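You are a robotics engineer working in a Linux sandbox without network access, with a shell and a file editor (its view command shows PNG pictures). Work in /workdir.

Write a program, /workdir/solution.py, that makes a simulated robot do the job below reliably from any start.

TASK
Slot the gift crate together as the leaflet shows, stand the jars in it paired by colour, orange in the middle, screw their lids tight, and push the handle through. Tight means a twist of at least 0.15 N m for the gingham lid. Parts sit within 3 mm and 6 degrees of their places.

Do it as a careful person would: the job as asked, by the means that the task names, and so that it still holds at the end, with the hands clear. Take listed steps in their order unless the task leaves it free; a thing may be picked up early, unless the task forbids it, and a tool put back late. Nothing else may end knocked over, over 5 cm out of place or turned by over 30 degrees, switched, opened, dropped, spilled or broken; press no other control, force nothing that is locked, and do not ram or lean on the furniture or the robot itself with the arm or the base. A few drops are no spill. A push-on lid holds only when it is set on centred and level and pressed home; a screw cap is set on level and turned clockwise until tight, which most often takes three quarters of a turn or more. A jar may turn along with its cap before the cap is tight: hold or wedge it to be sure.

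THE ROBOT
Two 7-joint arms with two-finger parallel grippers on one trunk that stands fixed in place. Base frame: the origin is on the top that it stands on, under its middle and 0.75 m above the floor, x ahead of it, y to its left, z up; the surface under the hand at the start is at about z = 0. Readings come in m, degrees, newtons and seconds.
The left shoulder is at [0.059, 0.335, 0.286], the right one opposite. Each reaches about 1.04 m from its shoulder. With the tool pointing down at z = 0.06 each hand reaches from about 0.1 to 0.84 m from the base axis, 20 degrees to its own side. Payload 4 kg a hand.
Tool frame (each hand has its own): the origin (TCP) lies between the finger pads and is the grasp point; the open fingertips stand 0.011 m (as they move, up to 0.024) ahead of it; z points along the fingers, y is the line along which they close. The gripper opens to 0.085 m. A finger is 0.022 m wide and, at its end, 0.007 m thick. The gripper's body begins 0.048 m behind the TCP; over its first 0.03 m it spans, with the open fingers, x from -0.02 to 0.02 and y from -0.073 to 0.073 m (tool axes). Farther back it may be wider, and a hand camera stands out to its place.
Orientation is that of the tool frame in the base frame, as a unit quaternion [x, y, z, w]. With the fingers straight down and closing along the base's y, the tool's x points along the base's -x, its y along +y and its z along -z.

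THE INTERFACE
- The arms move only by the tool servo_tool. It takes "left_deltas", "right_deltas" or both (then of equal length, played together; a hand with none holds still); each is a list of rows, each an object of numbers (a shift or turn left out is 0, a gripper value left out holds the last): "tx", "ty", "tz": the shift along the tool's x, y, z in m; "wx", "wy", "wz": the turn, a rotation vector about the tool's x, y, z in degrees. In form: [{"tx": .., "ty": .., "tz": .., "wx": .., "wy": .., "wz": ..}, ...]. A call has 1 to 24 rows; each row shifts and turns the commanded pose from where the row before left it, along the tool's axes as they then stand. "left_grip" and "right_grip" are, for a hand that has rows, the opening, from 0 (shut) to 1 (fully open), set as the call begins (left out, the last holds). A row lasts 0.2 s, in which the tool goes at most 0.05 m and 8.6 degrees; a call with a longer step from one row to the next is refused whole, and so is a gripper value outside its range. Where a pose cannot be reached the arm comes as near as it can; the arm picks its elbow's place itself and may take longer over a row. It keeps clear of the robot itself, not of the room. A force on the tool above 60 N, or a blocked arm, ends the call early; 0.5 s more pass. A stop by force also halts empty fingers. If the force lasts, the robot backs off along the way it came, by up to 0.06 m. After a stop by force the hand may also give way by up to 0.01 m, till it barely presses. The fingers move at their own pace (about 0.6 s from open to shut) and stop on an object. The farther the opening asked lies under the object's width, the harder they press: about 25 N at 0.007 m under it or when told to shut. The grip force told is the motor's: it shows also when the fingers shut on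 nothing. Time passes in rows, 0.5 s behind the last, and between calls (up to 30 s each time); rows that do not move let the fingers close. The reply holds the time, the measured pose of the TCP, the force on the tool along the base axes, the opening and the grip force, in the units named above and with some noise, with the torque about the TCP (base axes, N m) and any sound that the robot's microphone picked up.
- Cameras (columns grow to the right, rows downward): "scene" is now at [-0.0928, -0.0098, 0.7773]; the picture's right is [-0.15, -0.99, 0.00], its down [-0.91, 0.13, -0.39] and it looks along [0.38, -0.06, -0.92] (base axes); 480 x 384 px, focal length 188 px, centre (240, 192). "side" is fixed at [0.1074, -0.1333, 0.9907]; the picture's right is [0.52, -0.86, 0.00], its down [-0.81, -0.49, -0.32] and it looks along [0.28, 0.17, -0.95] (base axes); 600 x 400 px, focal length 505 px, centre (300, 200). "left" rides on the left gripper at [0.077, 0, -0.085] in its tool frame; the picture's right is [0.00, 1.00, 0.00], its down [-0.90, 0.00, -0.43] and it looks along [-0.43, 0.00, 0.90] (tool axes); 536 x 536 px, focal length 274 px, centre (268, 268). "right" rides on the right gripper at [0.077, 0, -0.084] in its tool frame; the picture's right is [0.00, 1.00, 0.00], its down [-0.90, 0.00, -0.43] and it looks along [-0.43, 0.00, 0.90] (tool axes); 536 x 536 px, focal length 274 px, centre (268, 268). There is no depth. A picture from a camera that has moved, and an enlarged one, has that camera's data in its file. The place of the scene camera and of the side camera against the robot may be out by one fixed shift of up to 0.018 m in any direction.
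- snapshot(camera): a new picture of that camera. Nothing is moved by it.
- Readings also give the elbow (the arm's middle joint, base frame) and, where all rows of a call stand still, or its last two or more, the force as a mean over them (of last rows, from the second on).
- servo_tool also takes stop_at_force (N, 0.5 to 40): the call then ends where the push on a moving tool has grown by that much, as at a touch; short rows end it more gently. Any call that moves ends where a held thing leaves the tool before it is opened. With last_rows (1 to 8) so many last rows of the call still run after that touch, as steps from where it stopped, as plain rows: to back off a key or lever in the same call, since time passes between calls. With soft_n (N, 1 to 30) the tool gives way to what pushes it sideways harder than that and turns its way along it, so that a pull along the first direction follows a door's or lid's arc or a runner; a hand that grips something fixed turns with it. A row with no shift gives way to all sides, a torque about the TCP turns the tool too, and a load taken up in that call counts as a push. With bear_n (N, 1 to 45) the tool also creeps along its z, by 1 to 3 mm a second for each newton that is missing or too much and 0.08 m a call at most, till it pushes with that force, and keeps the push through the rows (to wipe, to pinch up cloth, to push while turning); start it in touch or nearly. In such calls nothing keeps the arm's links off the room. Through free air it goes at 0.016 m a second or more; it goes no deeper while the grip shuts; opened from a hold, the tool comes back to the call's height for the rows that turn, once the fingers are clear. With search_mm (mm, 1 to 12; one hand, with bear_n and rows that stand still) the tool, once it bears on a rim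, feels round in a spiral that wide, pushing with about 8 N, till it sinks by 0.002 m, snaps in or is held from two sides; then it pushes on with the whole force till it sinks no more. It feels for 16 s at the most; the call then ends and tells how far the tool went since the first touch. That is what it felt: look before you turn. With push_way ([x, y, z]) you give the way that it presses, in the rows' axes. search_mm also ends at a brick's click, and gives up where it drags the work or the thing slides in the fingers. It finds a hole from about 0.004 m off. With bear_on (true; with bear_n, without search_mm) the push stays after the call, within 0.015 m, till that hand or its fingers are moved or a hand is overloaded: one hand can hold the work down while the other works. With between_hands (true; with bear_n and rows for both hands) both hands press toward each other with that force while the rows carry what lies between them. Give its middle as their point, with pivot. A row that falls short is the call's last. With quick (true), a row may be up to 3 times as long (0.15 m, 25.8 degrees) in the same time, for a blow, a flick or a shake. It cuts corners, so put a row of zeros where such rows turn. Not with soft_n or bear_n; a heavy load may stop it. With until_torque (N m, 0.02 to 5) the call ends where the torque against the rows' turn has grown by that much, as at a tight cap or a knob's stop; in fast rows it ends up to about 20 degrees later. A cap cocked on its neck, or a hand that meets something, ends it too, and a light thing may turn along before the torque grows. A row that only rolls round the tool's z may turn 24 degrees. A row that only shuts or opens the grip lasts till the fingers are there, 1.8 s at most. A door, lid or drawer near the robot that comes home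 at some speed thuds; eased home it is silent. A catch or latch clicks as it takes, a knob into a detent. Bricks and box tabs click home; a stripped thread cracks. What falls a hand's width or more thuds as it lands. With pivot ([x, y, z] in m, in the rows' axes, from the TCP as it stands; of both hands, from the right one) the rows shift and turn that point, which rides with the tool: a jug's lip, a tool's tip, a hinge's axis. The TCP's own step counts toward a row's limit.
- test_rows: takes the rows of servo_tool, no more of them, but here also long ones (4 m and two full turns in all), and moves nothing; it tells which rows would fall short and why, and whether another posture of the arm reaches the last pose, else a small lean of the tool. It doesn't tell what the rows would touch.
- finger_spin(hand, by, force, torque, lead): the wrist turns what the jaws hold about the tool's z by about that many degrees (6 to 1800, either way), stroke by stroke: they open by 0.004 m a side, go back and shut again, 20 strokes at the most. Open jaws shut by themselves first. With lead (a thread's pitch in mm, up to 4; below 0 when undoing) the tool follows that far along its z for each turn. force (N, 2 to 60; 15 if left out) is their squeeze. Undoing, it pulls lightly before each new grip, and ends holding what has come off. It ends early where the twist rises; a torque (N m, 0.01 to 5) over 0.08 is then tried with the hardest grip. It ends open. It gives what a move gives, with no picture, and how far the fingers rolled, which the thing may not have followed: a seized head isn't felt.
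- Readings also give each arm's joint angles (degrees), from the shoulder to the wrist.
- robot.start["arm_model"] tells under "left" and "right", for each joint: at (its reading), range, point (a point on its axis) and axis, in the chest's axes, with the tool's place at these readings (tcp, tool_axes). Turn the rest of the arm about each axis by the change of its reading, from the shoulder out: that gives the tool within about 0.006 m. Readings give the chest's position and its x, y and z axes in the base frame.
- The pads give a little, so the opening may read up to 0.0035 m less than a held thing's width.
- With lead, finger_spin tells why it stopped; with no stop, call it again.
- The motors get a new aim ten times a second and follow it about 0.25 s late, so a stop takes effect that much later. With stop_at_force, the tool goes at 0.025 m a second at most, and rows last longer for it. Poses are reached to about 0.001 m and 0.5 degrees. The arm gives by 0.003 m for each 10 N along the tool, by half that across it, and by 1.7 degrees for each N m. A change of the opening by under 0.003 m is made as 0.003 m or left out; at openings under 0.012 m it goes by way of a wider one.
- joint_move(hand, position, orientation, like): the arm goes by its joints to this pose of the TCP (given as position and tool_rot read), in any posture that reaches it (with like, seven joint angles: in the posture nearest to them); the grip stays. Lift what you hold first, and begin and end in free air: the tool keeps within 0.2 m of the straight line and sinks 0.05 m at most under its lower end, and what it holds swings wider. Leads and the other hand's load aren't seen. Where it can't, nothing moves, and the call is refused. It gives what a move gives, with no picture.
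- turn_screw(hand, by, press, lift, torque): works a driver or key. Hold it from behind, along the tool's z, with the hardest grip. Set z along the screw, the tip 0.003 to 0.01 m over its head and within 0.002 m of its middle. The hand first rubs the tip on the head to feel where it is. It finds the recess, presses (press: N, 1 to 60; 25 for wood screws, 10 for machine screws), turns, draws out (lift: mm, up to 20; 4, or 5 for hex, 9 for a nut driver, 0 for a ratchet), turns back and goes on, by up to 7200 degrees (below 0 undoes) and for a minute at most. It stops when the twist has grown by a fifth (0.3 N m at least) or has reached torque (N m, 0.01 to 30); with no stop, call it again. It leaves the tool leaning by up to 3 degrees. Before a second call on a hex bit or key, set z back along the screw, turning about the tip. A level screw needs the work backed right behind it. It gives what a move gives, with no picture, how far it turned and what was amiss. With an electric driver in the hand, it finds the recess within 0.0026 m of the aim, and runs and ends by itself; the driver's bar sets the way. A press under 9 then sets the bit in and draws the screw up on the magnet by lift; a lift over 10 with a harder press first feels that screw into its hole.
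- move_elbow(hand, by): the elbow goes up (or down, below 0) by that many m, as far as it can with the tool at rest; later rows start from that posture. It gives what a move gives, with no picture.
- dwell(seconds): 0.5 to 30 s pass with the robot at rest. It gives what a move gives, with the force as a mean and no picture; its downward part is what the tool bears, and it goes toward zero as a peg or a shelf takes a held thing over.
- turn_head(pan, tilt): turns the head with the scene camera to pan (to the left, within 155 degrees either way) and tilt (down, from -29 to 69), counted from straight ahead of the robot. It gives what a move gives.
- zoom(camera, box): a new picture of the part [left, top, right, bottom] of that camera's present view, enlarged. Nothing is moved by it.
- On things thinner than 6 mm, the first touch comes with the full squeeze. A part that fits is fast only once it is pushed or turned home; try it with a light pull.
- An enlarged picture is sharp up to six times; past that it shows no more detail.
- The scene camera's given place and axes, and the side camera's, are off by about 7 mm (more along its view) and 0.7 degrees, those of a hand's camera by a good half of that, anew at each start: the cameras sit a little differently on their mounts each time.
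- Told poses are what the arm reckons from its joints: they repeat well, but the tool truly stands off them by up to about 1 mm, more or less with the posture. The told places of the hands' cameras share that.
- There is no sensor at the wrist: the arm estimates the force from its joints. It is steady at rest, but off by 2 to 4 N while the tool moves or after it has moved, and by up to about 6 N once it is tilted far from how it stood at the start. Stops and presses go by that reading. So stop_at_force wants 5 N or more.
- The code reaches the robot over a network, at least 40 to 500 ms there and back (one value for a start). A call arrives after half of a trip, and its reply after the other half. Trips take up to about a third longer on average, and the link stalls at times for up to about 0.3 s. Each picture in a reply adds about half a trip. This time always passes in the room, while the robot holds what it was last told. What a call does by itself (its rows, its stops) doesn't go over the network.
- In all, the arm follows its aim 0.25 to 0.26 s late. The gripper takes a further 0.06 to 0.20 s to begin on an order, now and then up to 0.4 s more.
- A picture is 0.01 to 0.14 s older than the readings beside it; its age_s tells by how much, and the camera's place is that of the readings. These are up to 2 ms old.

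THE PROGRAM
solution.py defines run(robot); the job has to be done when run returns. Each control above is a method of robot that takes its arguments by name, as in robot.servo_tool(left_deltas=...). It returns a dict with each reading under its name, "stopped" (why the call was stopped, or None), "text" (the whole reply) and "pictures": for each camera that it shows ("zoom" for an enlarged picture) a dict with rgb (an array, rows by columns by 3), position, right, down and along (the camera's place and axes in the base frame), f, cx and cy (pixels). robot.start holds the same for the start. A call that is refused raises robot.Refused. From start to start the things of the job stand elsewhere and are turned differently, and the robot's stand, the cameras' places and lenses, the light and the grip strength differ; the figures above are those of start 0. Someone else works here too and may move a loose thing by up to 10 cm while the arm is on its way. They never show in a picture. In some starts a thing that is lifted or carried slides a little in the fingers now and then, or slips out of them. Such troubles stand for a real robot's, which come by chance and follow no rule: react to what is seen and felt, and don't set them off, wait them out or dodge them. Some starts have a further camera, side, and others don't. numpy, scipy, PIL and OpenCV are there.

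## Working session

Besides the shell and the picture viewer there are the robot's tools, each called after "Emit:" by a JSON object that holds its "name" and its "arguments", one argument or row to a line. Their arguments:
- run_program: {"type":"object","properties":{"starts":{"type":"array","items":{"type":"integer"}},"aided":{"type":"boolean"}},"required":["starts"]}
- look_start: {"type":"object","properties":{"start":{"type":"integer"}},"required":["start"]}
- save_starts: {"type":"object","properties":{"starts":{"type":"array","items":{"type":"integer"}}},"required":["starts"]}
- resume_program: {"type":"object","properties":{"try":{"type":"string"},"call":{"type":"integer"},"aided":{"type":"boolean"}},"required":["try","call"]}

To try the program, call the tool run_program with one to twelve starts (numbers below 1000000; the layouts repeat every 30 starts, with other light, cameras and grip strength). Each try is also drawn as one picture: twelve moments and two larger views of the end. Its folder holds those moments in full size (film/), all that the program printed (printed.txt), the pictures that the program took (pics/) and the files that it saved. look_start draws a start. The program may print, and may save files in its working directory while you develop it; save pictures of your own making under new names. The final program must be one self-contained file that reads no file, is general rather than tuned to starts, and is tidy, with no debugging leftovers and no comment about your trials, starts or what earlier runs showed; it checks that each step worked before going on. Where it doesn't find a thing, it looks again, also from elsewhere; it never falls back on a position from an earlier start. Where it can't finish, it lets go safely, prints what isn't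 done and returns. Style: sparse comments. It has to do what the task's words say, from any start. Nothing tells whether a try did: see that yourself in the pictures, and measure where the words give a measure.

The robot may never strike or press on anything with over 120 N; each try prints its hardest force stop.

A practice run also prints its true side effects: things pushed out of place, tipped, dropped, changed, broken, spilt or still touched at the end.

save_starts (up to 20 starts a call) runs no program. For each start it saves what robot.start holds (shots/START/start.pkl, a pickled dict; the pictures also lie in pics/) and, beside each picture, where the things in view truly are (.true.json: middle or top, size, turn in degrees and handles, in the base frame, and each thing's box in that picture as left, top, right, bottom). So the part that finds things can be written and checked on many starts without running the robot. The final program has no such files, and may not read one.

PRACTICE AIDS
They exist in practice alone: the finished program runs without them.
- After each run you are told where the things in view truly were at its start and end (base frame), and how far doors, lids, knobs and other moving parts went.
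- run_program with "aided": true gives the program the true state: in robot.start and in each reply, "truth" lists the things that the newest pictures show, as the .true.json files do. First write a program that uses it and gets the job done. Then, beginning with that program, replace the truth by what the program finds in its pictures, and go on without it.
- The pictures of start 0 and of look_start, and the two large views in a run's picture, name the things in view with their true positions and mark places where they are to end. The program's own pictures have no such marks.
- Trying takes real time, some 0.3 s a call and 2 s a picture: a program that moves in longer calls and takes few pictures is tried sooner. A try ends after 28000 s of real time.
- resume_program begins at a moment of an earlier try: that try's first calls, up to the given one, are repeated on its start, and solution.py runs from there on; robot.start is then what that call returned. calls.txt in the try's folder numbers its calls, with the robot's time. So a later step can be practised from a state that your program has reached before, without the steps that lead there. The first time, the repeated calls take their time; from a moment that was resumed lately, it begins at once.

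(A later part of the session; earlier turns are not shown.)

```bash
cd /workdir; cat src/c_find.py
```

```text
# ---------------------------------------------------------------- finding things

class Chart:
    """Pictures laid over a surface and merged. Rows run along x, columns along y."""

    def __init__(self, views, centre, half, level, cell=1.5 * MM):
        self.cell, self.low = cell, np.asarray(centre[:2]) - half
        flat = np.indices(np.round(2 * np.asarray(half) / cell).astype(int)).transpose(1, 2, 0) * cell + self.low
        self.points = np.dstack([flat, level(flat) * np.ones(flat.shape[:2])]).astype(np.float32)
        self.sources = []
        for view in views:
            pixels = view.project(self.points).astype(np.float32)
            weight = sample(view.uncovered(), pixels)[..., 0] * np.minimum(view.sharpness(self.points), 1.2) ** 2
            if weight.max() > 0.05:
                self.sources.append((view, pixels, weight[..., None].astype(np.float32)))
        self.weight = sum((weight for _, _, weight in self.sources), np.full((*flat.shape[:2], 1), 0.1, np.float32))

    def mean(self, tint, treat=lambda values: values):
        return sum(treat(sample(view.layer(tint), pixels)) * weight for view, pixels, weight in self.sources) / self.weight

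    def grain(self):
        """Edge strength as a vector at twice the angle of the step, so that both senses add up."""
        def doubled(lab):
            gx, gy = cv2.Sobel(lab, -1, 0, 1, scale=0.25), cv2.Sobel(lab, -1, 1, 0, scale=0.25)
            xx, yy, xy = (cv2.transform(p, np.ones((1, 3))) for p in (gx * gx, gy * gy, gx * gy))
            return np.dstack([xx - yy, 2 * xy]) / (xx + yy + 30)[..., None]
        return self.mean(shade, doubled) + np.zeros(2, np.float32)

    def peaks(self, score, apart, count):
        size = 2 * int(apart / self.cell) + 1
        cells = np.argwhere((score >= cv2.dilate(score, np.ones((size, size)))) & (score > 0))
        cells = cells[np.argsort(-score[tuple(cells.T)])[:count]]
        return [self.points[i, j].astype(float) for i, j in cells]

    def discs(self, radius):
        n = int(radius / self.cell) + 3
        x, y = np.mgrid[-n:n + 1, -n:n + 1]
        band, angle = np.exp(-(np.hypot(x, y) - radius / self.cell) ** 2), 2 * np.arctan2(y, x)
        cosine, sine = cv2.split(self.grain())
        return (cv2.filter2D(cosine, -1, band * np.cos(angle)) + cv2.filter2D(sine, -1, band * np.sin(angle))) / band.sum()

    def rectangles(self, length, width, count):
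        """The best places and headings for an outline of this size."""
        grain, (rows, columns) = self.grain(), self.weight.shape[:2]
        a, b, size = length / self.cell / 2, width / self.cell / 2, int(np.hypot(rows, columns))
        found = []
        for yaw in np.arange(0, 180, np.degrees(2 / a)):
            turn = rot('z', yaw)[:2, :2]
            origin = np.array([rows, columns]) / 2 - turn @ [size / 2, size / 2]
            field = cv2.warpAffine(grain @ np.float32([np.cos(np.radians(2 * yaw)), np.sin(np.radians(2 * yaw))]),
                                   np.c_[turn, origin][::-1], (size, size), flags=cv2.INTER_LINEAR | cv2.WARP_INVERSE_MAP)
            along, ends = cv2.blur(-field, (int(a) | 1, 1)), cv2.blur(field, (1, max(int(1.6 * b), 2) | 1))
            i, j = int(round(a)), int(round(b))
            sides = [along[j + dv:size - j + dv, i + du:size - i + du] for dv in (-j, j) for du in (-i // 2, i // 2)]
            weakest = np.minimum(ends[j:-j, :-2 * i], ends[j:-j, 2 * i:])
            score = np.maximum(np.minimum.reduce(sides), 0) * np.maximum(weakest, 0)
            for _ in range(4):
                _, best, _, (u, v) = cv2.minMaxLoc(score)
                cv2.circle(score, (u, v), 12, 0, -1)
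                found.append((best, self.low + self.cell * (origin + turn @ [u + i, v + j]), yaw))
        kept = []
        for best, place, yaw in sorted(found, key=lambda entry: -entry[0]):
            if best > 0.002 and len(kept) < count and not any(
                    np.linalg.norm(place - p) < 0.012 and abs(wrap(yaw - y, 180)) < 12 for p, y in kept):
                kept.append((place, yaw))
        return kept


def base_pose(x, y, yaw, z=MAT + BASE.thickness / 2):
    return pose([x, y, z], rot('z', yaw) @ rot('x', 90))


def find_base(view, centre, half):
    chart = Chart([view], centre, half, lambda _: MAT + BASE.thickness, 2 * MM)
    fits = [fit(BASE, base_pose(*place, yaw), [view], (8, 8, 8, 3, 3, 4), reach=(first, 6, 4, 2.5, 1.5, 1.5))
            for place, yaw in chart.rectangles(BASE.length, BASE.height, 3) for first in (6, 14)]
    return max(fits + [(None, 0.0)], key=lambda found: found[1])


def calibrate(views, rough):
    """Find the camera's true seat and white balance from several views of the base, and the base's pose."""
    mount, corners = views[0].mount, box((-0.1, 0.1), (0.006,), (-0.07, 0.07))
    views = [view for view in views if view.sees(apply(rough, corners)).sum() >= 3]

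    def misses(x):
        mount.error = pose(x[:3], spin(x[3:6]))
        points = apply(base_pose(*x[6:]), corners)
        return np.concatenate([x[:3] * 60, x[3:6] * 30] + [(view.project(points) - seen).ravel() for view, seen in sightings])

    x = np.r_[np.zeros(6), rough[:2, 3], heading(rough[:3, 0])]
    for least in (0.7, 0.8):
        sightings = []
        for view in views:
            T, score = find_base(view, rough[:2, 3], (0.15, 0.15))
            if score > least:
                turned = pose(R=rot('y', 0 if T[:3, 0] @ rough[:3, 0] > 0 else 180))
                sightings.append((view, view.project(apply(T @ turned, corners))))
        if len(sightings) < 4:
            return rough, 0.0
        x = least_squares(misses, x, x_scale='jac', loss='soft_l1', f_scale=0.5).x
        misses(x)
    T, score = fit(BASE, base_pose(*x[6:]), views, (5, 5, 0.3, 0.1, 0.1, 2), reach=(3, 2, 1.5, 1.5), mount=mount)
    beside = apply(T, box((-0.135, -0.12, 0.12, 0.135), (-0.006,), np.linspace(-0.06, 0.06, 7)))
    felt = np.vstack([sample(view.rgb, view.project(beside[view.sees(beside)])) for view in views])
    gain = np.array([118, 140, 160]) / np.median(felt, axis=0)
    mount.gain = (gain / gain.max()).astype(np.float32)
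    return T, score


class Thing:
    """Something on the table. Once it is part of the crate, seat is its pose in the crate's frame."""

    def __init__(self, model, T, score=1.0):
        self.model, self.T, self.score = model, T, score
        self.jam = self.seat = None

    @property
    def place(self):
        return self.T[:3, 3]

    def overlaps(self, other):
        core = self.model.skin[::7] * 0.7
        inside = other.model.distance(apply(inverse(other.T) @ self.T, np.vstack([core, core / 2]))) < 1 * MM
        return inside.mean() > 0.15


class Crate:
    """The plates that stand in the crate so far, as one model."""

    def __init__(self, parts):
        self.parts, self.tint = parts, shade

    def edges(self, view, T):
        found = []
        for number, part in enumerate(self.parts):
            points, halves, sign, group = part.model.edges(view, T @ part.seat)
            seen = view.sees(points, [(other.model, T @ other.seat) for other in self.parts if other is not part])
            found.append((points[seen], halves[seen], sign[seen], np.full(seen.sum(), number)))
        return [np.concatenate(column) for column in zip(*found)]

    def likeliest(self, views, T, places, others, count):
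        """Of these places and yaws near the pose T, the ones that lay most edges on edges."""
        merit = np.zeros(len(places))
        for view in views:
            points, halves = self.edges(view, T)[:2]
            seen = view.sees(points, others)
            if seen.any():
                normal = unit((view.project(points + halves) - view.project(points - halves))[seen, ::-1] * [1, -1])
                local, image = apply(inverse(T), points[seen]), cv2.GaussianBlur(view.layer(shade), (0, 0), 2)
                pixels = np.array([view.project(apply(pose([*place[:2], 0], rot('z', yaw)), local)) for place, yaw in places])
                step = sample(image, pixels + 1.5 * normal) - sample(image, pixels - 1.5 * normal)
                merit += np.sqrt(np.linalg.norm(step, axis=2)).sum(1)
        return [places[k] for k in np.argsort(-merit)[:count]]


class Room:
    """What is known of the table: the tray, the leaflet, the crate's frame and the things."""

    def __init__(self, views, base):
        self.frame = pose([*base[:2, 3], 0], rot('z', wrap(heading(base[:3, 0]) - 90, 180)))
        self.things = [Thing(BASE, base)]
        self.things[0].seat = base_pose(0, 0, 90)
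        self.centre, self.half = np.r_[base[0, 3] + 0.05, base[1, 3]], np.array([0.3, 0.46])
        chart = Chart(views, self.centre, self.half + [0.08, 0], lambda _: MAT, 3 * MM)
        outline = largest_patch(chart.mean(BLUE)[..., 0] > 0.45)
        if outline is None:
            raise Trouble('the tray is not to be seen')
        middle, size, angle = cv2.minAreaRect((chart.low + outline * chart.cell).astype(np.float32))
        self.tray, self.tray_half = pose([*middle, 0], rot('z', angle)), (np.array(size) + chart.cell) / 2 + 7 * MM
        self.leaflet = self.find_leaflet(views)
        self.fixtures = [Thing(Solid([box((-1, 1), (-1, 1), (-0.1, 0))]), np.eye(4)),
                         Thing(Solid([box(*np.outer(self.tray_half, (-1, 1)), (-0.1, MAT - 0.5 * MM))]), self.tray)]
        self.fixtures += [self.leaflet] if self.leaflet else []

    def find_leaflet(self, views):
        chart = Chart(views, self.centre + [0.22, 0], (0.14, 0.38), lambda _: 0.0, 2 * MM)
        white = (chart.mean(WHITE)[..., 0] > 0.4) & (self.beyond_tray(chart.points) > 0)
        outline = largest_patch(cv2.morphologyEx(white.astype(np.uint8), cv2.MORPH_OPEN, np.ones((2, 2))))
        if outline is None or np.ptp(outline[:, 1]) * chart.cell < 0.15:
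            return None
        points = chart.low + outline * chart.cell
        depths = [(points @ rot('z', yaw)[:2, :2], yaw) for yaw in np.arange(-25, 25, 0.5)]
        local, yaw = max(depths, key=lambda entry: np.sum(entry[0][:, 0] < np.percentile(entry[0][:, 0], 2) + 3 * MM))
        front = np.percentile(local[:, 0], 2)
        foot = local[local[:, 0] < front + 0.012, 1]
        tent = [(x, y, z) for y in (foot.min(), foot.max()) for x, z in ((front, 0), (front + 0.115, 0.28), (front + 0.25, 0))]
        return Thing(Solid([tent]), pose(R=rot('z', yaw)))

    def beyond_tray(self, points):
        local = (points[..., :2] - self.tray[:2, 3]) @ self.tray[:2, :2]
        return (np.abs(local) - self.tray_half).max(-1)

    def floor(self, points, ease=0.012):
        return MAT * np.clip(0.5 - self.beyond_tray(points) / (2 * ease), 0, 1)

    def others(self, *but):
        return [(thing.model, thing.T) for thing in self.things if thing not in but]

    def guesses(self, model, lying, views, centre, half):
        """Poses worth testing; each entry lists the turns that one place may have."""
        def chart(height, cell=1.5 * MM):
            return Chart(views, centre, half, lambda points: self.floor(points) + height, cell)

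        def at(place, height, yaws, R=np.eye(3)):
            return [pose([*place[:2], self.floor(place) + height], rot('z', yaw) @ R) for yaw in yaws]

        def patches(chart, tint, radius, count):
            return chart.peaks(cv2.GaussianBlur(chart.mean(tint), (0, 0), radius / chart.cell), 0.018, count)

        many = 12 if np.prod(half) > 0.03 else 5
        if model is JAR:
            tops = chart(47.4 * MM)
            return [at(p, 26 * MM, range(0, 90, 10)) for p in tops.peaks(tops.discs(16.4 * MM), 0.018, many + 2)]
        if model is LID:
            return [at(p, 5.5 * MM, [0]) for p in patches(chart(8 * MM, 2 * MM), reddish, 0.011, 2 * many)]
        if model is HANDLE:
            return [at(p, z, [yaw], rot('y', 90)) for z in (14 * MM, 6 * MM)[lying:lying + 1]
                    for p, yaw in chart(z).rectangles(0.199, 0.012, many // 2)]
        if model is END and not lying:
            return [at(p, 63 * MM, range(0, 180, 8)) for z in (0.118, 0.09)
                    for p in patches(chart(z, 2 * MM), GREEN, 0.006, many // 2)]
        if model is END:
            return [[T @ pose([0, 0, 0.014]) for T in at(p, 4 * MM, range(0, 360, 8), rot('x', 90))]
                    for p in patches(chart(8 * MM, 3 * MM), GREEN, 0.03, 3)]
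        if lying:
            return [at(p, 4 * MM, [yaw + turn], rot('x', 90)) for p, yaw in
                    chart(8 * MM).rectangles(model.length, model.height, many // 2) for turn in (0, 180)]
        return [at(p, model.height / 2, [yaw]) for p, yaw in chart(model.height).rectangles(model.length, 8 * MM, many)]

    def nearby(self, model, T, but, within=0.04):
        return [(m, P) for m, P in self.others(*but) if np.linalg.norm(P[:2, 3] - T[:2, 3]) < m.reach + model.reach + within]

    def measure(self, model, T, views, but=(), enough=0.0):
        """Fit a model near a pose, on the views that show it best."""
        views, near = best_views(views, apply(T, model.corners[::3]), 4), self.nearby(model, T, but)
        thing = Thing(model, *best_fit(model, T, views, (4.5, 4.5, 4.5, 8, 8, 8), near, T[:3, :3], enough))
        if model is LID and thing.score > 0.25:
            thing.T, thing.score = fit_checks(thing.T, views, (3, 3, 4, 10, 10, 3), near)
        if model is HANDLE:
            thing.T = x_up(thing.T)
        else:
            self.settle(thing, views, near)
        self.judge(thing, views)
        return thing

    def measure_lid(self, lid, views):
        """Measure a lid whose pose, with its turn, is nearly known."""
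        near = self.nearby(LID, lid.T, [lid])
        return Thing(LID, *max((fit_checks(shifted(lid.T, beside), views, (2, 2, 2.5, 6, 6, 3), near, turns=[0])
                                for beside in [0, *ring(4.5 * MM, 0, 6)]), key=lambda found: found[1]))

    def measure_seated(self, thing, views):
        """Measure a part that is thought to stand level in the crate."""
        if thing.model is LID:
            return self.measure_lid(thing, views)
        level = shifted(thing.T, 0, swing(thing.T[:3, 2], UP))
        level[2, 3] = self.frame[2, 3] + {END: 73, SIDE: 40, JAR: 47}.get(thing.model, 36) * MM
        return Thing(thing.model, *best_fit(thing.model, level, views, (2, 2, 0, 0, 0, 4), self.nearby(thing.model, level, [thing]), enough=0.7))

    def seat(self, thing, T, height):
        """Make a thing part of the crate, level at this height."""
        seen = inverse(self.frame) @ T
        thing.seat = pose([*seen[:2, 3], height], rot('z', heading(seen[:3, 0])))
        thing.T = self.frame @ thing.seat

    def locate_jar(self, jar, views, shift, turn):
        """Measure a jar in its cell, where it may be off by so many mm and degrees."""
        starts = [shifted(jar.T, beside, rot('z', yaw)) for beside in [0, *ring(shift * MM, 0, 6 * (shift > 2))]
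                  for yaw in np.arange(-turn, turn + 1, 8)]
        T, score = max((fit(JAR, start, views, (shift, shift, 0, 0, 0, 6), (4, 3, 2, 1.5, 1.5), self.nearby(JAR, jar.T, [jar]))
                        for start in starts), key=lambda found: found[1])
        trace('locate jar', score)  # dbg
        if score > 0.55:
            self.seat(jar, T, jar.seat[2, 3])

    def settle(self, thing, views, near):
        """Rest a thing level on what is under it, if the pictures agree."""
        k = np.argmax(np.abs(thing.T[2, :3]))
        axis = thing.T[:3, k] * np.sign(thing.T[2, k])
        on_base = BASE.distance(apply(inverse(self.things[0].T), [[*thing.place[:2], MAT + 6 * MM]]))[0] < 0
        z = MAT * (self.beyond_tray(thing.place) < 0) + BASE.thickness * on_base + np.ptp(thing.model.corners[:, k]) / 2
        if abs(thing.place[2] - z) < 0.008 and angle_between(axis, UP) < 10 and thing.score > 0.4:
            eye = np.mean([view.eye for view in views], axis=0)
            level = shifted(thing.T, (thing.place - eye) * (z - thing.place[2]) / (thing.place[2] - eye[2]), swing(axis, UP))
            model = GINGHAM if thing.model is LID else thing.model
            T, score = max((fit(model, shifted(level, beside), views, (3, 3, 0, 0, 0, 6), (3, 2, 1.5, 1.5), near)
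                            for beside in [0, *ring(2.5 * MM, 0, 4 * (model is JAR))]), key=lambda found: found[1])
            if score > thing.score - (0.1 if isinstance(model, Plate) else 0.25):
                thing.T, thing.score = T, max(score, thing.score)

    def search(self, model, views, count, centre=None, half=None, but=()):
        """Find up to count more things of this kind than the room holds."""
        centre, half = (self.centre, self.half) if centre is None else (centre, np.array([half, half]))
        known = [thing for thing in self.things if thing not in but]

        def distinct(things, least, most):
            kept = []
            for thing in sorted(things, key=lambda thing: -thing.score):
                if thing.score > least and len(kept) < most and not any(map(thing.overlaps, known + kept)):
                    kept.append(thing)
            return kept

        tried = []
        for lying in (0, 1)[:1 if model in (JAR, LID) else 2]:
            fresh = []
            for poses in self.guesses(model, lying, views, centre, half):
                guess = Thing(model, poses[0])
                if not any(guess.overlaps(thing) for thing in known if thing.model is not BASE):
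                    if len(poses) > 1:
                        best = best_views(views, apply(guess.T, model.corners[::3]), 3)
                        guess.T = max(poses, key=lambda T: fit(model, T, best, (4, 4, 1, 1, 1, 3), reach=(4,))[1])
                    fresh.append(self.measure(model, guess.T, views, but))
            tried += [thing if thing.score > 0.72 else self.measure(model, thing.T, views, but, 0.72)
                      for thing in distinct(fresh, 0.25, count + 1)]
            if len(distinct(tried, 0.7, count)) == count:
                break
        LOG.extend((model.name, 0, t.place.round(3), round(t.score, 2), t.jam, t.T) for t in tried)  # dbg
        return distinct(tried, 0.55, count)

    def track(self, thing, views):
        """Measure a loose thing again, or find it nearby if it was moved. Forgets a thing that isn't found."""
        seen = self.measure(thing.model, thing.T, views, [thing], 0.72)
        if seen.score < 0.55 or seen.jam != thing.jam:
            found = self.search(thing.model, views[-1:], 2, thing.place[:2], 0.16, [thing])
            seen = next((other for other in found if other.jam == thing.jam), None)
        if seen:
            thing.T, thing.score = seen.T, seen.score
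        else:
            self.things.remove(thing)
        return seen is not None

    def fit_crate(self, views):
        """The crate's frame as these views show it, or None."""
        crate = Crate([thing for thing in self.things if thing.seat is not None and isinstance(thing.model, Plate)])

        def fit_from(place, yaw):
            return fit(crate, pose([*place[:2], 0], rot('z', yaw)), views, (4, 4, 1.5, 0.2, 0.2, 2), (8, 5, 3, 2, 1.5, 1.5),
                       self.others(*crate.parts))

        yaw = heading(self.frame[:3, 0])
        frame, score = fit_from(self.frame[:2, 3], yaw)
        if score < 0.6:
            chart = Chart(views, self.frame[:2, 3], (0.24, 0.24), lambda _: MAT + BASE.thickness, 2 * MM)
            starts = [(place, yaw + wrap(turn - 90 - yaw, 180)) for place, turn in chart.rectangles(BASE.length, BASE.height, 4)]
            near = [(self.frame[:3, 3] + [x, y, 0], yaw + turn) for x in np.arange(-4, 5) * 0.004 for y in np.arange(-4, 5) * 0.004
                    for turn in (-7.5, -5, -2.5, 0, 2.5, 5, 7.5)]
            starts += crate.likeliest(views, self.frame, near, self.others(*crate.parts), 6)
            frame, score = max([(frame, score)] + [fit_from(*start) for start in starts], key=lambda found: found[1])
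        trace('crate', score, frame)  # dbg
        return frame if score > 0.45 else None

    def track_crate(self, views):
        frame = self.fit_crate(views)
        if frame is None:
            return False
        self.frame = frame
        for thing in self.things:
            if thing.seat is not None:
                thing.T = frame @ thing.seat
        return True

    def unswept(self, points, views):
        """The share of these points that stand over the mat and that no view shows to be clear, as beside a rack."""
        doubtful = (self.beyond_tray(points) < -0.012) & (points[:, 2] < MAT + 0.014)
        for view in views:
            doubtful &= ~(view.sees(points) & (sample(view.layer(BLUE), view.project(points))[:, 0] > 0.5))
        return doubtful.mean()

    def share(self, tint, points, views):
        values = [(sample(view.layer(tint), view.project(points[seen])).mean(), seen.mean() * view.sharpness(points[0]) ** 2)
                  for view in views for seen in [view.sees(points)] if seen.any()]
        return np.average([v for v, _ in values], weights=[w for _, w in values]) if values else 0.0

    def judge(self, thing, views):
        """Mark down a fit whose colours are wrong or that stands where nothing can."""
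        if self.leaflet and self.leaflet.model.distance(apply(inverse(self.leaflet.T), thing.place[None]))[0] < 0:
            thing.score = 0.0
        if thing.model is JAR:
            top = apply(thing.T, np.vstack([ring(r, 0.022, 8) for r in (0.006, 0.012)]))
            shares = {jam: self.share(mask, top, views) for jam, mask in JAMS.items()}
            thing.jam = max(shares, key=shares.get)
            thing.score *= min(1, shares[thing.jam] / 0.3)
        elif thing.model is END:
            thing.score *= min(1, self.share(GREEN, apply(thing.T, box((-0.02, 0, 0.02), (0,), (-0.03, 0, 0.03))), views) / 0.6)


def best_views(views, points, count):
    """The views of one camera that show these points best."""
    merit = {view: view.sharpness(points.mean(0)) * view.sees(points).mean() for view in views}
    ranked = sorted(views, key=merit.get, reverse=True)
    return max(([view for view in ranked if view.mount is mount][:count] for mount in {view.mount for view in views}),
               key=lambda chosen: sum(merit[view] for view in chosen))


def largest_patch(mask):
    outlines = cv2.findContours(mask.astype(np.uint8), cv2.RETR_EXTERNAL, cv2.CHAIN_APPROX_NONE)[0]
    return max(outlines, key=cv2.contourArea)[:, 0, ::-1] if outlines else None
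LOG = []  # dbg
```

```bash
cd /workdir; cat src/d_arm.py src/e_plan.py src/z_debug.py
```

```text
# ---------------------------------------------------------------- arms

class Arm:
    """One arm with its camera. A stance is the tool's x, y, z, its yaw (unwrapped) and its lean about the base's x and y."""

    def __init__(self, robot, name):
        self.robot, self.name = robot, name
        self.side = 1 if name == 'left' else -1
        self.shoulder = np.array([0.059, 0.335 * self.side, 0.286])
        self.park = np.array([0.47, 0.43 * self.side, 0.33, 110 * self.side, 0, 0])
        self.mount, self.other, self.looks, self.asked = Mount(), None, 0, 0.085
        self.held = self.grasp = self.in_hand = None
        self.read(robot.start)
        self.stance = self.measured(heading(self.tool[:3, 3] - self.shoulder) + self.side * (160 - self.joints[6]))
        self.camera = inverse(self.tool) @ camera_pose(robot.start['pictures'][name])

    def read(self, reply):
        self.opening, self.twist = reply[self.name + '_opening'], reply[self.name + '_torque'][2]
        self.joints = np.array(reply[self.name + '_joint angles'])
        self.stands_at(pose(reply[self.name + '_position'], Rotation.from_quat(reply[self.name + '_tool_rot']).as_matrix()))

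    def stands_at(self, tool):
        self.tool = tool
        if self.held:
            self.held.T = tool @ self.in_hand

    def measured(self, yaw):
        return np.r_[self.tool[:3, 3], angles_of(self.tool[:3, :3], yaw)]

    def parked(self):
        return np.abs(self.stance[:3] - self.park[:3]).max() < 0.01

    def wound_up(self):
        """True when the elbow has passed over the shoulder and left the first joint turned the wrong way round."""
        return self.joints[1] < 0 and abs(self.joints[0]) > 100

    def unwind(self):
        """From the parking place, stand the upper arm upright and turn the shoulder's joints back."""
        self.attempt(np.r_[self.shoulder[:2] + [0.32, 0], 0.3, self.park[3:]])
        self.raise_elbow()
        turn, like = Rotation.from_matrix(facing(*self.stance[3:])).as_quat(), self.joints * [0, 0, 0, 1, 0, 1, 1]
        trace('unwind', self.name, self.joints)  # dbg
        with suppress(self.robot.Refused):
            self.read(self.robot.joint_move(hand=self.name, position=self.stance[:3].tolist(), orientation=turn.tolist(), like=like.tolist()))
        trace('unwound', self.name, self.joints)  # dbg

    def raise_elbow(self):
        self.read(self.robot.move_elbow(hand=self.name, by=0.2))

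    def holds(self):
        return self.held is not None and abs(self.opening - self.grasp.width) < 4 * MM

    def yaw_room(self, stance):
        """Degrees left to the nearer end of the wrist's range."""
        return 155 - abs(self.side * (stance[3] - heading(stance[:3] - self.shoulder)) - 160)

    def wrist(self, stance):
        """Where the wrist is, seen from the shoulder."""
        return stance[:3] - 0.31 * facing(*stance[3:])[:, 2] - self.shoulder

    def cramped(self, stance):
        """True where the elbow is at its limit, or so nearly over the shoulder that the joints there may swing round."""
        wrist = self.wrist(stance)
        span = np.linalg.norm(wrist)
        return span < 0.255 or angle_between(wrist, UP) - np.degrees(np.arccos(min((span ** 2 + 0.0786) / (0.842 * span), 1))) < 7

    def eased(self, stance):
        """A stance moved out from the shoulder till the arm has room."""
        while self.cramped(stance):
            stance = stance + np.r_[unit(self.wrist(stance)[:2]) * 0.005, 0, 0, 0, 0]
        return stance

    def reaches(self, stance, margin=0.012):
        wrist = self.wrist(stance)
        return (self.yaw_room(stance) >= 0 and np.hypot(*wrist[:2]) > 0.18 + margin and 0.255 + margin < np.linalg.norm(wrist) < 0.7
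                and np.hypot(*(stance[:2] - self.other.shoulder[:2])) > 0.2 + 3 * margin)

    def stance_for(self, T):
        return np.r_[T[:3, 3], angles_of(T[:3, :3], heading(T[:3, 3] - self.shoulder) + self.side * 160)]

    def aim(self, target, distance, yaw, pitch=0.0, high=15.0):
        """The stance that shows the target so many degrees above the picture's middle."""
        R = rot('z', yaw) @ rot('y', pitch) @ DOWN
        camera = pose(R=R) @ self.camera
        return self.stance_for(pose(target - camera[:3, :3] @ rot('x', high)[:, 2] * distance - camera[:3, 3], R))

    def arc(self, start, goal):
        """Stances from start to goal on a curve round the shoulder, a row apart."""
        a, b = ([np.hypot(*(s[:2] - self.shoulder[:2])), heading(s[:3] - self.shoulder), *s[2:]] for s in (start, goal))
        count = max(np.linalg.norm(goal[:3] - start[:3]) / 0.03, np.abs(goal[3:] - start[3:]).sum() / 8)
        return [np.r_[self.shoulder[:2] + s[0] * rot('z', s[1])[:2, 0], s[2:]] for s in np.linspace(a, b, int(count) + 2)[1:]]

    def line(self, goals, step, turn):
        """Stances from the present one through the goals, no farther apart than a step and a turn."""
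        path = [self.stance]
        for goal in goals:
            change = goal - path[-1]
            count = int(np.ceil(max(np.linalg.norm(change[:3]) / step, np.abs(change[3:]).sum() / turn, 1)))
            path += list(np.linspace(path[-1], goal, count + 1)[1:])
        return path

    def rows(self, goals, step, turn):
        path = self.line(goals, step, turn)
        steps = [inverse(frame_of(a)) @ frame_of(b) for a, b in zip(path, path[1:])]
        return path, [dict(zip(('tx', 'ty', 'tz', 'wx', 'wy', 'wz'), map(float, [*T[:3, 3], *np.degrees(spin_of(T[:3, :3]))])))
                      for T in steps]

    def can_follow(self, goals):
        try:
            reply = self.robot.test_rows(**{self.name + '_deltas': self.rows(goals[::-1 - len(goals) // 12][::-1], 0.3, 60)[1]})
        except self.robot.Refused:
            return False
        trace('test', self.name, reply['text'][:300]) if 'fall short' in reply['text'] else 0  # dbg
        return 'fall short' not in reply['text']

    def attempt(self, *goals, opening=None, step=0.04, turn=8.4, **options):
        """Go through the stances in straight lines; a repeated stance is a pause. Returns why it ended early, or None."""
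        path, rows = self.rows(goals or [self.stance], step, turn)
        if opening is not None:
            self.asked, options[self.name + '_grip'] = opening, float(np.clip(opening / 0.085, 0, 1))
        for first in range(0, len(rows), 24):
            reply = self.robot.servo_tool(**{self.name + '_deltas': rows[first:first + 24]}, **options)
            self.read(reply)
            why = reply['stopped'] or ('out of reach' if 'out of reach' in reply['text'] else None)
            heard(reply, why)  # dbg
            if why:
                part = path[first:first + 25]
                line = np.vstack([np.linspace(a, b, 20) for a, b in zip(part, part[1:])])
                nearest = min(line, key=lambda stance: np.hypot(*np.multiply(apart(frame_of(stance), self.tool), (1, MM))))
                self.stance = nearest if "row's line" in why else self.measured(nearest[3])
                return why
        self.stance = path[-1]
        drift(self, path, options)  # dbg
        if not close_to(frame_of(self.stance), self.tool, 4.5 * MM, 2) and not self.held:
            trace('off', self.name, apart(frame_of(self.stance), self.tool))  # dbg
            self.stance = self.measured(self.stance[3])
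        return None

    def move(self, *goals, **options):
        self.check(self.attempt(*goals, **options))

    def check(self, why):
        if why:
            raise Trouble(f'the {self.name} arm was stopped: {why}')
        if self.held and not self.holds():
            raise Trouble(f'the {self.held.model.name} slipped out')

    def feel(self, *goals, force=7.0):
        """Go slowly till something is touched; True if so."""
        why = self.attempt(*goals, goals[-1], step=0.005, turn=3, stop_at_force=force)
        self.check(None)
        return why is not None

    def backed(self, distance, stance=None):
        """A stance drawn back along the fingers."""
        stance = self.stance if stance is None else stance
        return stance - np.r_[facing(*stance[3:])[:, 2] * distance, 0, 0, 0]

    def shut(self):
        self.move(self.stance, self.stance, opening=0)

    def let_go(self, opening):
        self.held = None
        self.move(self.stance, self.stance, opening=opening)

    def look(self, free=True):
        """Take a picture. Its camera pose also tells where the tool stands, and in free air where it was sent."""
        reply = self.robot.snapshot(camera=self.name)
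        picture = reply['pictures'][self.name]
        if free:
            self.looks += 1
            change = inverse(self.tool @ self.camera) @ camera_pose(picture)
            self.camera = self.camera @ pose(change[:3, 3] / self.looks, spin(spin_of(change[:3, :3]) / self.looks))
        self.stands_at(camera_pose(picture) @ inverse(self.camera))
        if free:
            self.stance = (self.stance + self.measured(self.stance[3])) / 2
        view = View(picture, self.mount, self.tool, self.opening, [(hand(self.other.opening), self.other.tool)])
        looked(self, view, reply)  # dbg
        return view


# ---------------------------------------------------------------- grasps

class Grasp:
    """The tool's pose G in a thing's frame, the width held, and the opening to come in with."""

    def __init__(self, G, width, play, cost):
        self.G, self.width, self.cost = G, width, cost
        self.entry, self.release = width + play, max(width + min(play, 6 * MM), 0.016)


def pinches(point, closing, approach, width, play, cost, leans=(0,)):
    """Grasps whose fingertips reach a point; when they lean, their leading corner does. Sizes in mm."""
    for lean in leans:
        z = spin(np.multiply(closing, np.radians(lean))) @ approach
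        for y in (np.array(closing), np.negative(closing)):
            x = np.cross(y, z)
            origin = np.multiply(point, MM) - z * tip_reach(width * MM) - x * 0.011 * np.sign(round(x @ approach, 6))
            yield Grasp(pose(origin, np.c_[x, y, z]), width * MM, play * MM, cost + (lean / 20) ** 2)


def plate_grasps(plate):
    half, top = plate.length / 2 / MM, plate.height / 2 / MM
    depth = min(26, 2 * top - 16)
    for x in np.arange(-(half // 7) + 2, half // 7 - 1) * 7:
        for way in (1, -1):
            pad = np.array([(x + a, 0, way * (top - b)) for a in range(-10, 11, 2) for b in np.linspace(1, depth, 7)]) * MM
            cover = np.mean(plate.distance(pad) < 0)
            if cover > 0.55:
                cost = (x / 30) ** 2 + 6 * (1 - cover)
                yield from pinches((x, 0, way * (top - depth)), (0, 1, 0), (0, 0, -way), 8, 14, cost, (0, -12, 12, -24, 24))
                yield from pinches((x, 0, way * (top - depth)), (0, 1, 0), (0, 0, -way), 8, 8, cost + 4)
            if top < 35 and abs(x) < 50:
                for play, cost in ((12, 0), (6, 3)):
                    yield from pinches((x, -2.3 * way, 0), (0, 0, 1), (0, -way, 0), 2 * top, play, cost + (x / 40) ** 2, (0, -20, 20))
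    for way in (1, -1):
        if plate is END:
            yield from pinches((0, -2.3 * way, 48), (1, 0, 0), (0, -way, 0), 33.5, 12, 4, (0, -20, 20))
        for x, z, width in {SHORT: [(27.75, -1, 46.5), (-27.75, -1, 46.5)],
                            LONG: [(55.75, 1, 46.5), (-55.75, 1, 46.5), (0, 1, 47)]}.get(plate, ()):
            yield from pinches((x, -0.8 * way, z * 8.7), (1, 0, 0), (0, -way, 0), width, 2.6, 12, (35 * way * z,))


@lru_cache(None)
def grasps(model):
    if isinstance(model, Plate):
        return list(plate_grasps(model))
    found = []
    if model is HANDLE:
        for end in (-1, 1):
            for depth, cost in ((9, 0), (4.3, 2)):
                found += pinches((-depth, 0, end * 90.5), (0, 1, 0), (-1, 0, 0), 12, 14, cost)
        return found
    for closing in ring(1, 0, 24)[:12]:
        for play, cost in ((14, 0), (7, 3)):
            depth, width = (16.5, 36) if model is JAR else (0.5, 42)
            found += pinches((0, 0, depth), closing, (0, 0, -1), width, play, cost)
            for lean in (9, 18, 27)[:2 if model is JAR else 3]:
                found += pinches((0, 0, depth - lean / (9 if model is JAR else 6)), closing, (0, 0, -1), width, play, cost + 6, (-lean, lean))
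    return found


class Planner:
    """Chooses arms and grasps for taking a thing and bringing it to one of its goal poses."""

    def __init__(self, room, thing, goals, views=(), failures=(), before=None):
        self.room, self.thing, self.goals, self.views, self.failures = room, thing, goals, views, failures
        self.obstacles = room.fixtures + [other for other in room.things if other is not thing]
        self.before, self.known = before, {}

    def effort(self, arm, tool):
        if tool[2, 2] > -0.5:
            return np.inf
        stance = arm.stance_for(tool)
        if not arm.reaches(stance, 0):
            return np.inf
        failed = sum(17 * close_to(where, tool, 0.012, 25) + 3 * close_to(where, tool, 0.05, 181) for who, where in self.failures if who is arm)
        return ((angle_between(tool[:3, 2], -UP) / 14) ** 2 + 4 * max(0, 1 - arm.yaw_room(stance) / 30)
                + 15 * max(0, -arm.side * stance[1]) + 8 * (not arm.reaches(stance, 0.008)) + failed)

    def crowding(self, tool, *openings):
        key = (*(tool[:3].ravel() * 3000).round(), *openings)
            self.known[key] = 0.0
            for other in self.obstacles:
                room = min(gap(hand(opening), tool, other.model, other.T, 8 * MM) for opening in openings)
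                self.known[key] += (4 - room / (2 * MM)) ** 2 if room > 0.3 * MM else np.inf
                if np.isinf(self.known[key]):
                    break

    def taking(self, arm, grasp, exact):
        tool = self.thing.T @ grasp.G
        cost = grasp.cost + self.effort(arm, tool)
        if self.before:
            cost += 6 * (arm is not self.before[0]) + 2 * (not close_to(tool, self.before[1], 1, 9))
        if exact and cost < np.inf:
            tips = box((-0.012, 0, 0.012), np.outer((-1, 1), grasp.entry / 2 + np.array([0, 0.004, 0.009])).ravel(),
                       [tip_reach(grasp.width) - 0.003])
            cost += self.crowding(tool, grasp.entry, grasp.width) + 40 * self.room.unswept(apply(tool, tips), self.views)
        return cost

    def placing(self, arm, grasp, exact, G=None):
        """The cost of the best goal for this grasp, and that goal."""
        best = np.inf, None
        for goal in self.goals:
            tool = goal @ (grasp.G if G is None else G)
            cost = self.effort(arm, tool)
            if exact and cost < best[0]:
                cost += self.crowding(tool, grasp.release)
            if cost < best[0]:
                best = cost, goal
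        return best

    def direct(self, arms):
        def cost(option, exact):
            taking = self.taking(*option, exact)
            return taking + self.placing(*option, exact)[0] if taking < np.inf else taking
        return cheapest([(arm, grasp) for arm in arms for grasp in grasps(self.thing.model)], cost)

    def partner(self, arm, grasp, G):
        """The best grasp for the other hand to take over with, while this one holds the thing at G."""
        def cost(second, exact):
            spread = angle_between(G[:3, 2], second.G[:3, 2])
            if not 65 < spread < 135:
                return np.inf
            total = second.cost + (self.placing(arm.other, second, exact)[0] if second.G[2, 2] < -0.9 else np.inf)
            if exact and total < np.inf:
                room = gap(hand(grasp.entry), G, hand(second.entry), second.G, 0.02)
                total += (10 - room / (2 * MM)) ** 2 / 4 if room > 7 * MM else np.inf
            return total
        return cheapest(grasps(self.thing.model), cost)

    def choose(self, arms):
        """An arm and a grasp to take the thing with; a change of hands is allowed for where it has to be."""
        def cost(option, exact):
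            taking = self.taking(*option, exact)
            return taking + self.partner(*option, option[1].G)[0] if exact and taking < np.inf else taking

        total, option = self.direct(arms)
        if option is None:
            total, option = cheapest([(arm, grasp) for arm in arms for grasp in grasps(self.thing.model)], cost, 25)
        trace('plan', self.thing.model.name, total, option and (option[0].name, option[0].stance_for(self.thing.T @ option[1].G), option[1].entry))  # dbg
        if option is None:
            raise Trouble(f'the {self.thing.model.name} is out of the fingers\' reach')
        return option


def cheapest(options, cost, most=200):
    """The option of least exact cost. The rough cost is never more than the exact one."""
    best, tested = (np.inf, None), 0
    for rough, option in sorted(((cost(option, False), option) for option in options), key=lambda entry: entry[0]):
        if rough >= best[0] or tested >= most:
            break
        exact = cost(option, True)
        tested += exact < np.inf
        if exact < best[0]:
            best = exact, option
    return best


import builtins, time, pickle, os
np.set_printoptions(precision=4, suppress=True, linewidth=200)
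STATE = dict(calls=0, truth=[], t=0, looks=[], t0=time.time(), job=None)
MODELS = {m.name: m for m in (BASE, END, SIDE, LONG, SHORT, JAR, LID, HANDLE)}
def fmt(a):
    if isinstance(a, (float, np.floating)): return '%.4g' % a
    if isinstance(a, np.ndarray) and a.shape == (4, 4): return '%s y%.2f' % ((a[:3, 3] * 1000).round(1), heading(a[:3, 0]))
    if isinstance(a, (tuple, list)): return '(' + ' '.join(map(fmt, a)) + ')'
    return str(a)
def trace(*a):
    with open('log.txt', 'a') as f: builtins.print('%d %.0f' % (STATE['calls'], STATE['t']), *map(fmt, a), file=f)
def heard(reply, why):
    sounds = [l for l in reply['text'].split('\n') if 'sound' in l or 'heard' in l or 'microphone' in l]
    if sounds or why: trace('  ..', (why or '')[:100], sounds or '', [l[:200] for l in reply['text'].split('\n') if 'out of reach' in l] or '')
def drift(arm, path, options):
    with open('drift.txt', 'a') as f: builtins.print(STATE['calls'], arm.name[0], 'H' if arm.held else '-', len(path) - 1, '%.0f' % (1000 * np.linalg.norm(path[0][:3] - path[-1][:3])), list(options), ((arm.measured(arm.stance[3]) - arm.stance) * [1e3, 1e3, 1e3, 1, 1, 1]).round(1), arm.joints.round(), file=f)
def looked(arm, view, reply):
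    drift(arm, [arm.stance], {'look': 1})
    STATE['looks'].append(dict(call=STATE['calls'], arm=arm.name, tool=view.tool, opening=view.opening, other=(arm.other.opening, arm.other.tool),
        held=arm.held and (arm.held.model.name, arm.in_hand), truth=reply.get('truth'), things=dump(STATE['job'].room) if STATE['job'].room else None))
def dump(room):
    return dict(frame=room.frame, things=[(t.model.name, t.T, t.score, t.jam, t.seat) for t in room.things])
def compare(tag, thing):
    c = [t for t in STATE['truth'] if thing.model.name in t['name']]
    if not c: return trace(tag, thing.model.name, thing.T, 'tilt %.1f' % angle_between(thing.T[:3, 2], UP))
    t = min(c, key=lambda t: np.linalg.norm(t['centre'] - thing.place))
    if np.linalg.norm(t['centre'] - thing.place) > 0.03: return trace(tag, thing.model.name, thing.T, 'tilt %.1f' % angle_between(thing.T[:3, 2], UP))
    trace(tag, thing.model.name, 'err', ((thing.place - t['centre']) * 1000).round(1), 'true', np.array(t['centre']), 'yaw %.1f/%s' % (heading(thing.T[:3, 0]), t['yaw']), 'tilt %.1f/%s' % (angle_between(thing.T[:3, 2], UP), t.get('tilt')))
def save(job):
    pickle.dump(dict(looks=STATE['looks'], mounts={a.name: (a.mount.error, a.mount.gain) for a in job.arms}), open('looks.pkl', 'wb'))
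def checkpoint(job, step):
    r = job.room; k = job.steps.index(step) if step else len(job.steps)
    trace('=== step', k, step and step.name, 'real %.0f' % (time.time() - STATE['t0']))
    pickle.dump(dict(calls=STATE['calls'], room=dump(r), done=[s.thing and r.things.index(s.thing) for s in job.steps],
        rest={n: getattr(r, n) for n in ('centre', 'half', 'tray', 'tray_half')}, fixtures=[(f.model.pieces, f.T) for f in r.fixtures],
        arms=[(a.stance, a.mount.error, a.mount.gain, a.camera) for a in job.arms]), open('state%d.pkl' % k, 'wb'))
    save(job)
def restore(job):
    STATE['job'] = job
    if not RESUME: return False
    d = pickle.load(open(RESUME, 'rb')); STATE['calls'] = d['calls']
    r = job.room = Room.__new__(Room); r.__dict__.update(d['rest']); r.frame = d['room']['frame']; r.things = []
    r.fixtures = [Thing(Solid(p), T) for p, T in d['fixtures']]; r.leaflet = r.fixtures[2] if len(r.fixtures) > 2 else None
    for name, T, score, jam, seat in d['room']['things']:
        t = Thing(MODELS[name], T, score); t.jam, t.seat = jam, seat; r.things.append(t)
    for s, k in zip(job.steps, d['done']): s.thing = k and r.things[k]; s.done = bool(k)
    for a, (stance, error, gain, camera) in zip(job.arms, d['arms']):
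        a.stance, a.mount.error, a.mount.gain, a.camera, a.looks = stance, error, gain, camera, 1 if '016' in RESUME else 15
    return True
def finish(job):
    save(job); trace('=== end real %.0f' % (time.time() - STATE['t0']))
class Spy:
    def __init__(self, robot):
        self.robot, self.start, self.Refused = robot, dict(robot.start), robot.Refused
        if RESUME: self.start['pictures'] = pickle.load(open('/workdir/shots/0/start.pkl', 'rb'))['pictures']
    def __getattr__(self, name):
        def call(**k):
            STATE['calls'] += 1
            reply = getattr(self.robot, name)(**k)
            STATE['truth'] = reply.get('truth') or STATE['truth']; STATE['t'] = reply.get('time_s', STATE['t'])
            return reply
        return call
plain_run = run
def run(robot):
    try:
        plain_run(Spy(robot))
    except Exception:
        import traceback; trace(traceback.format_exc()); save(STATE['job']); raise
```

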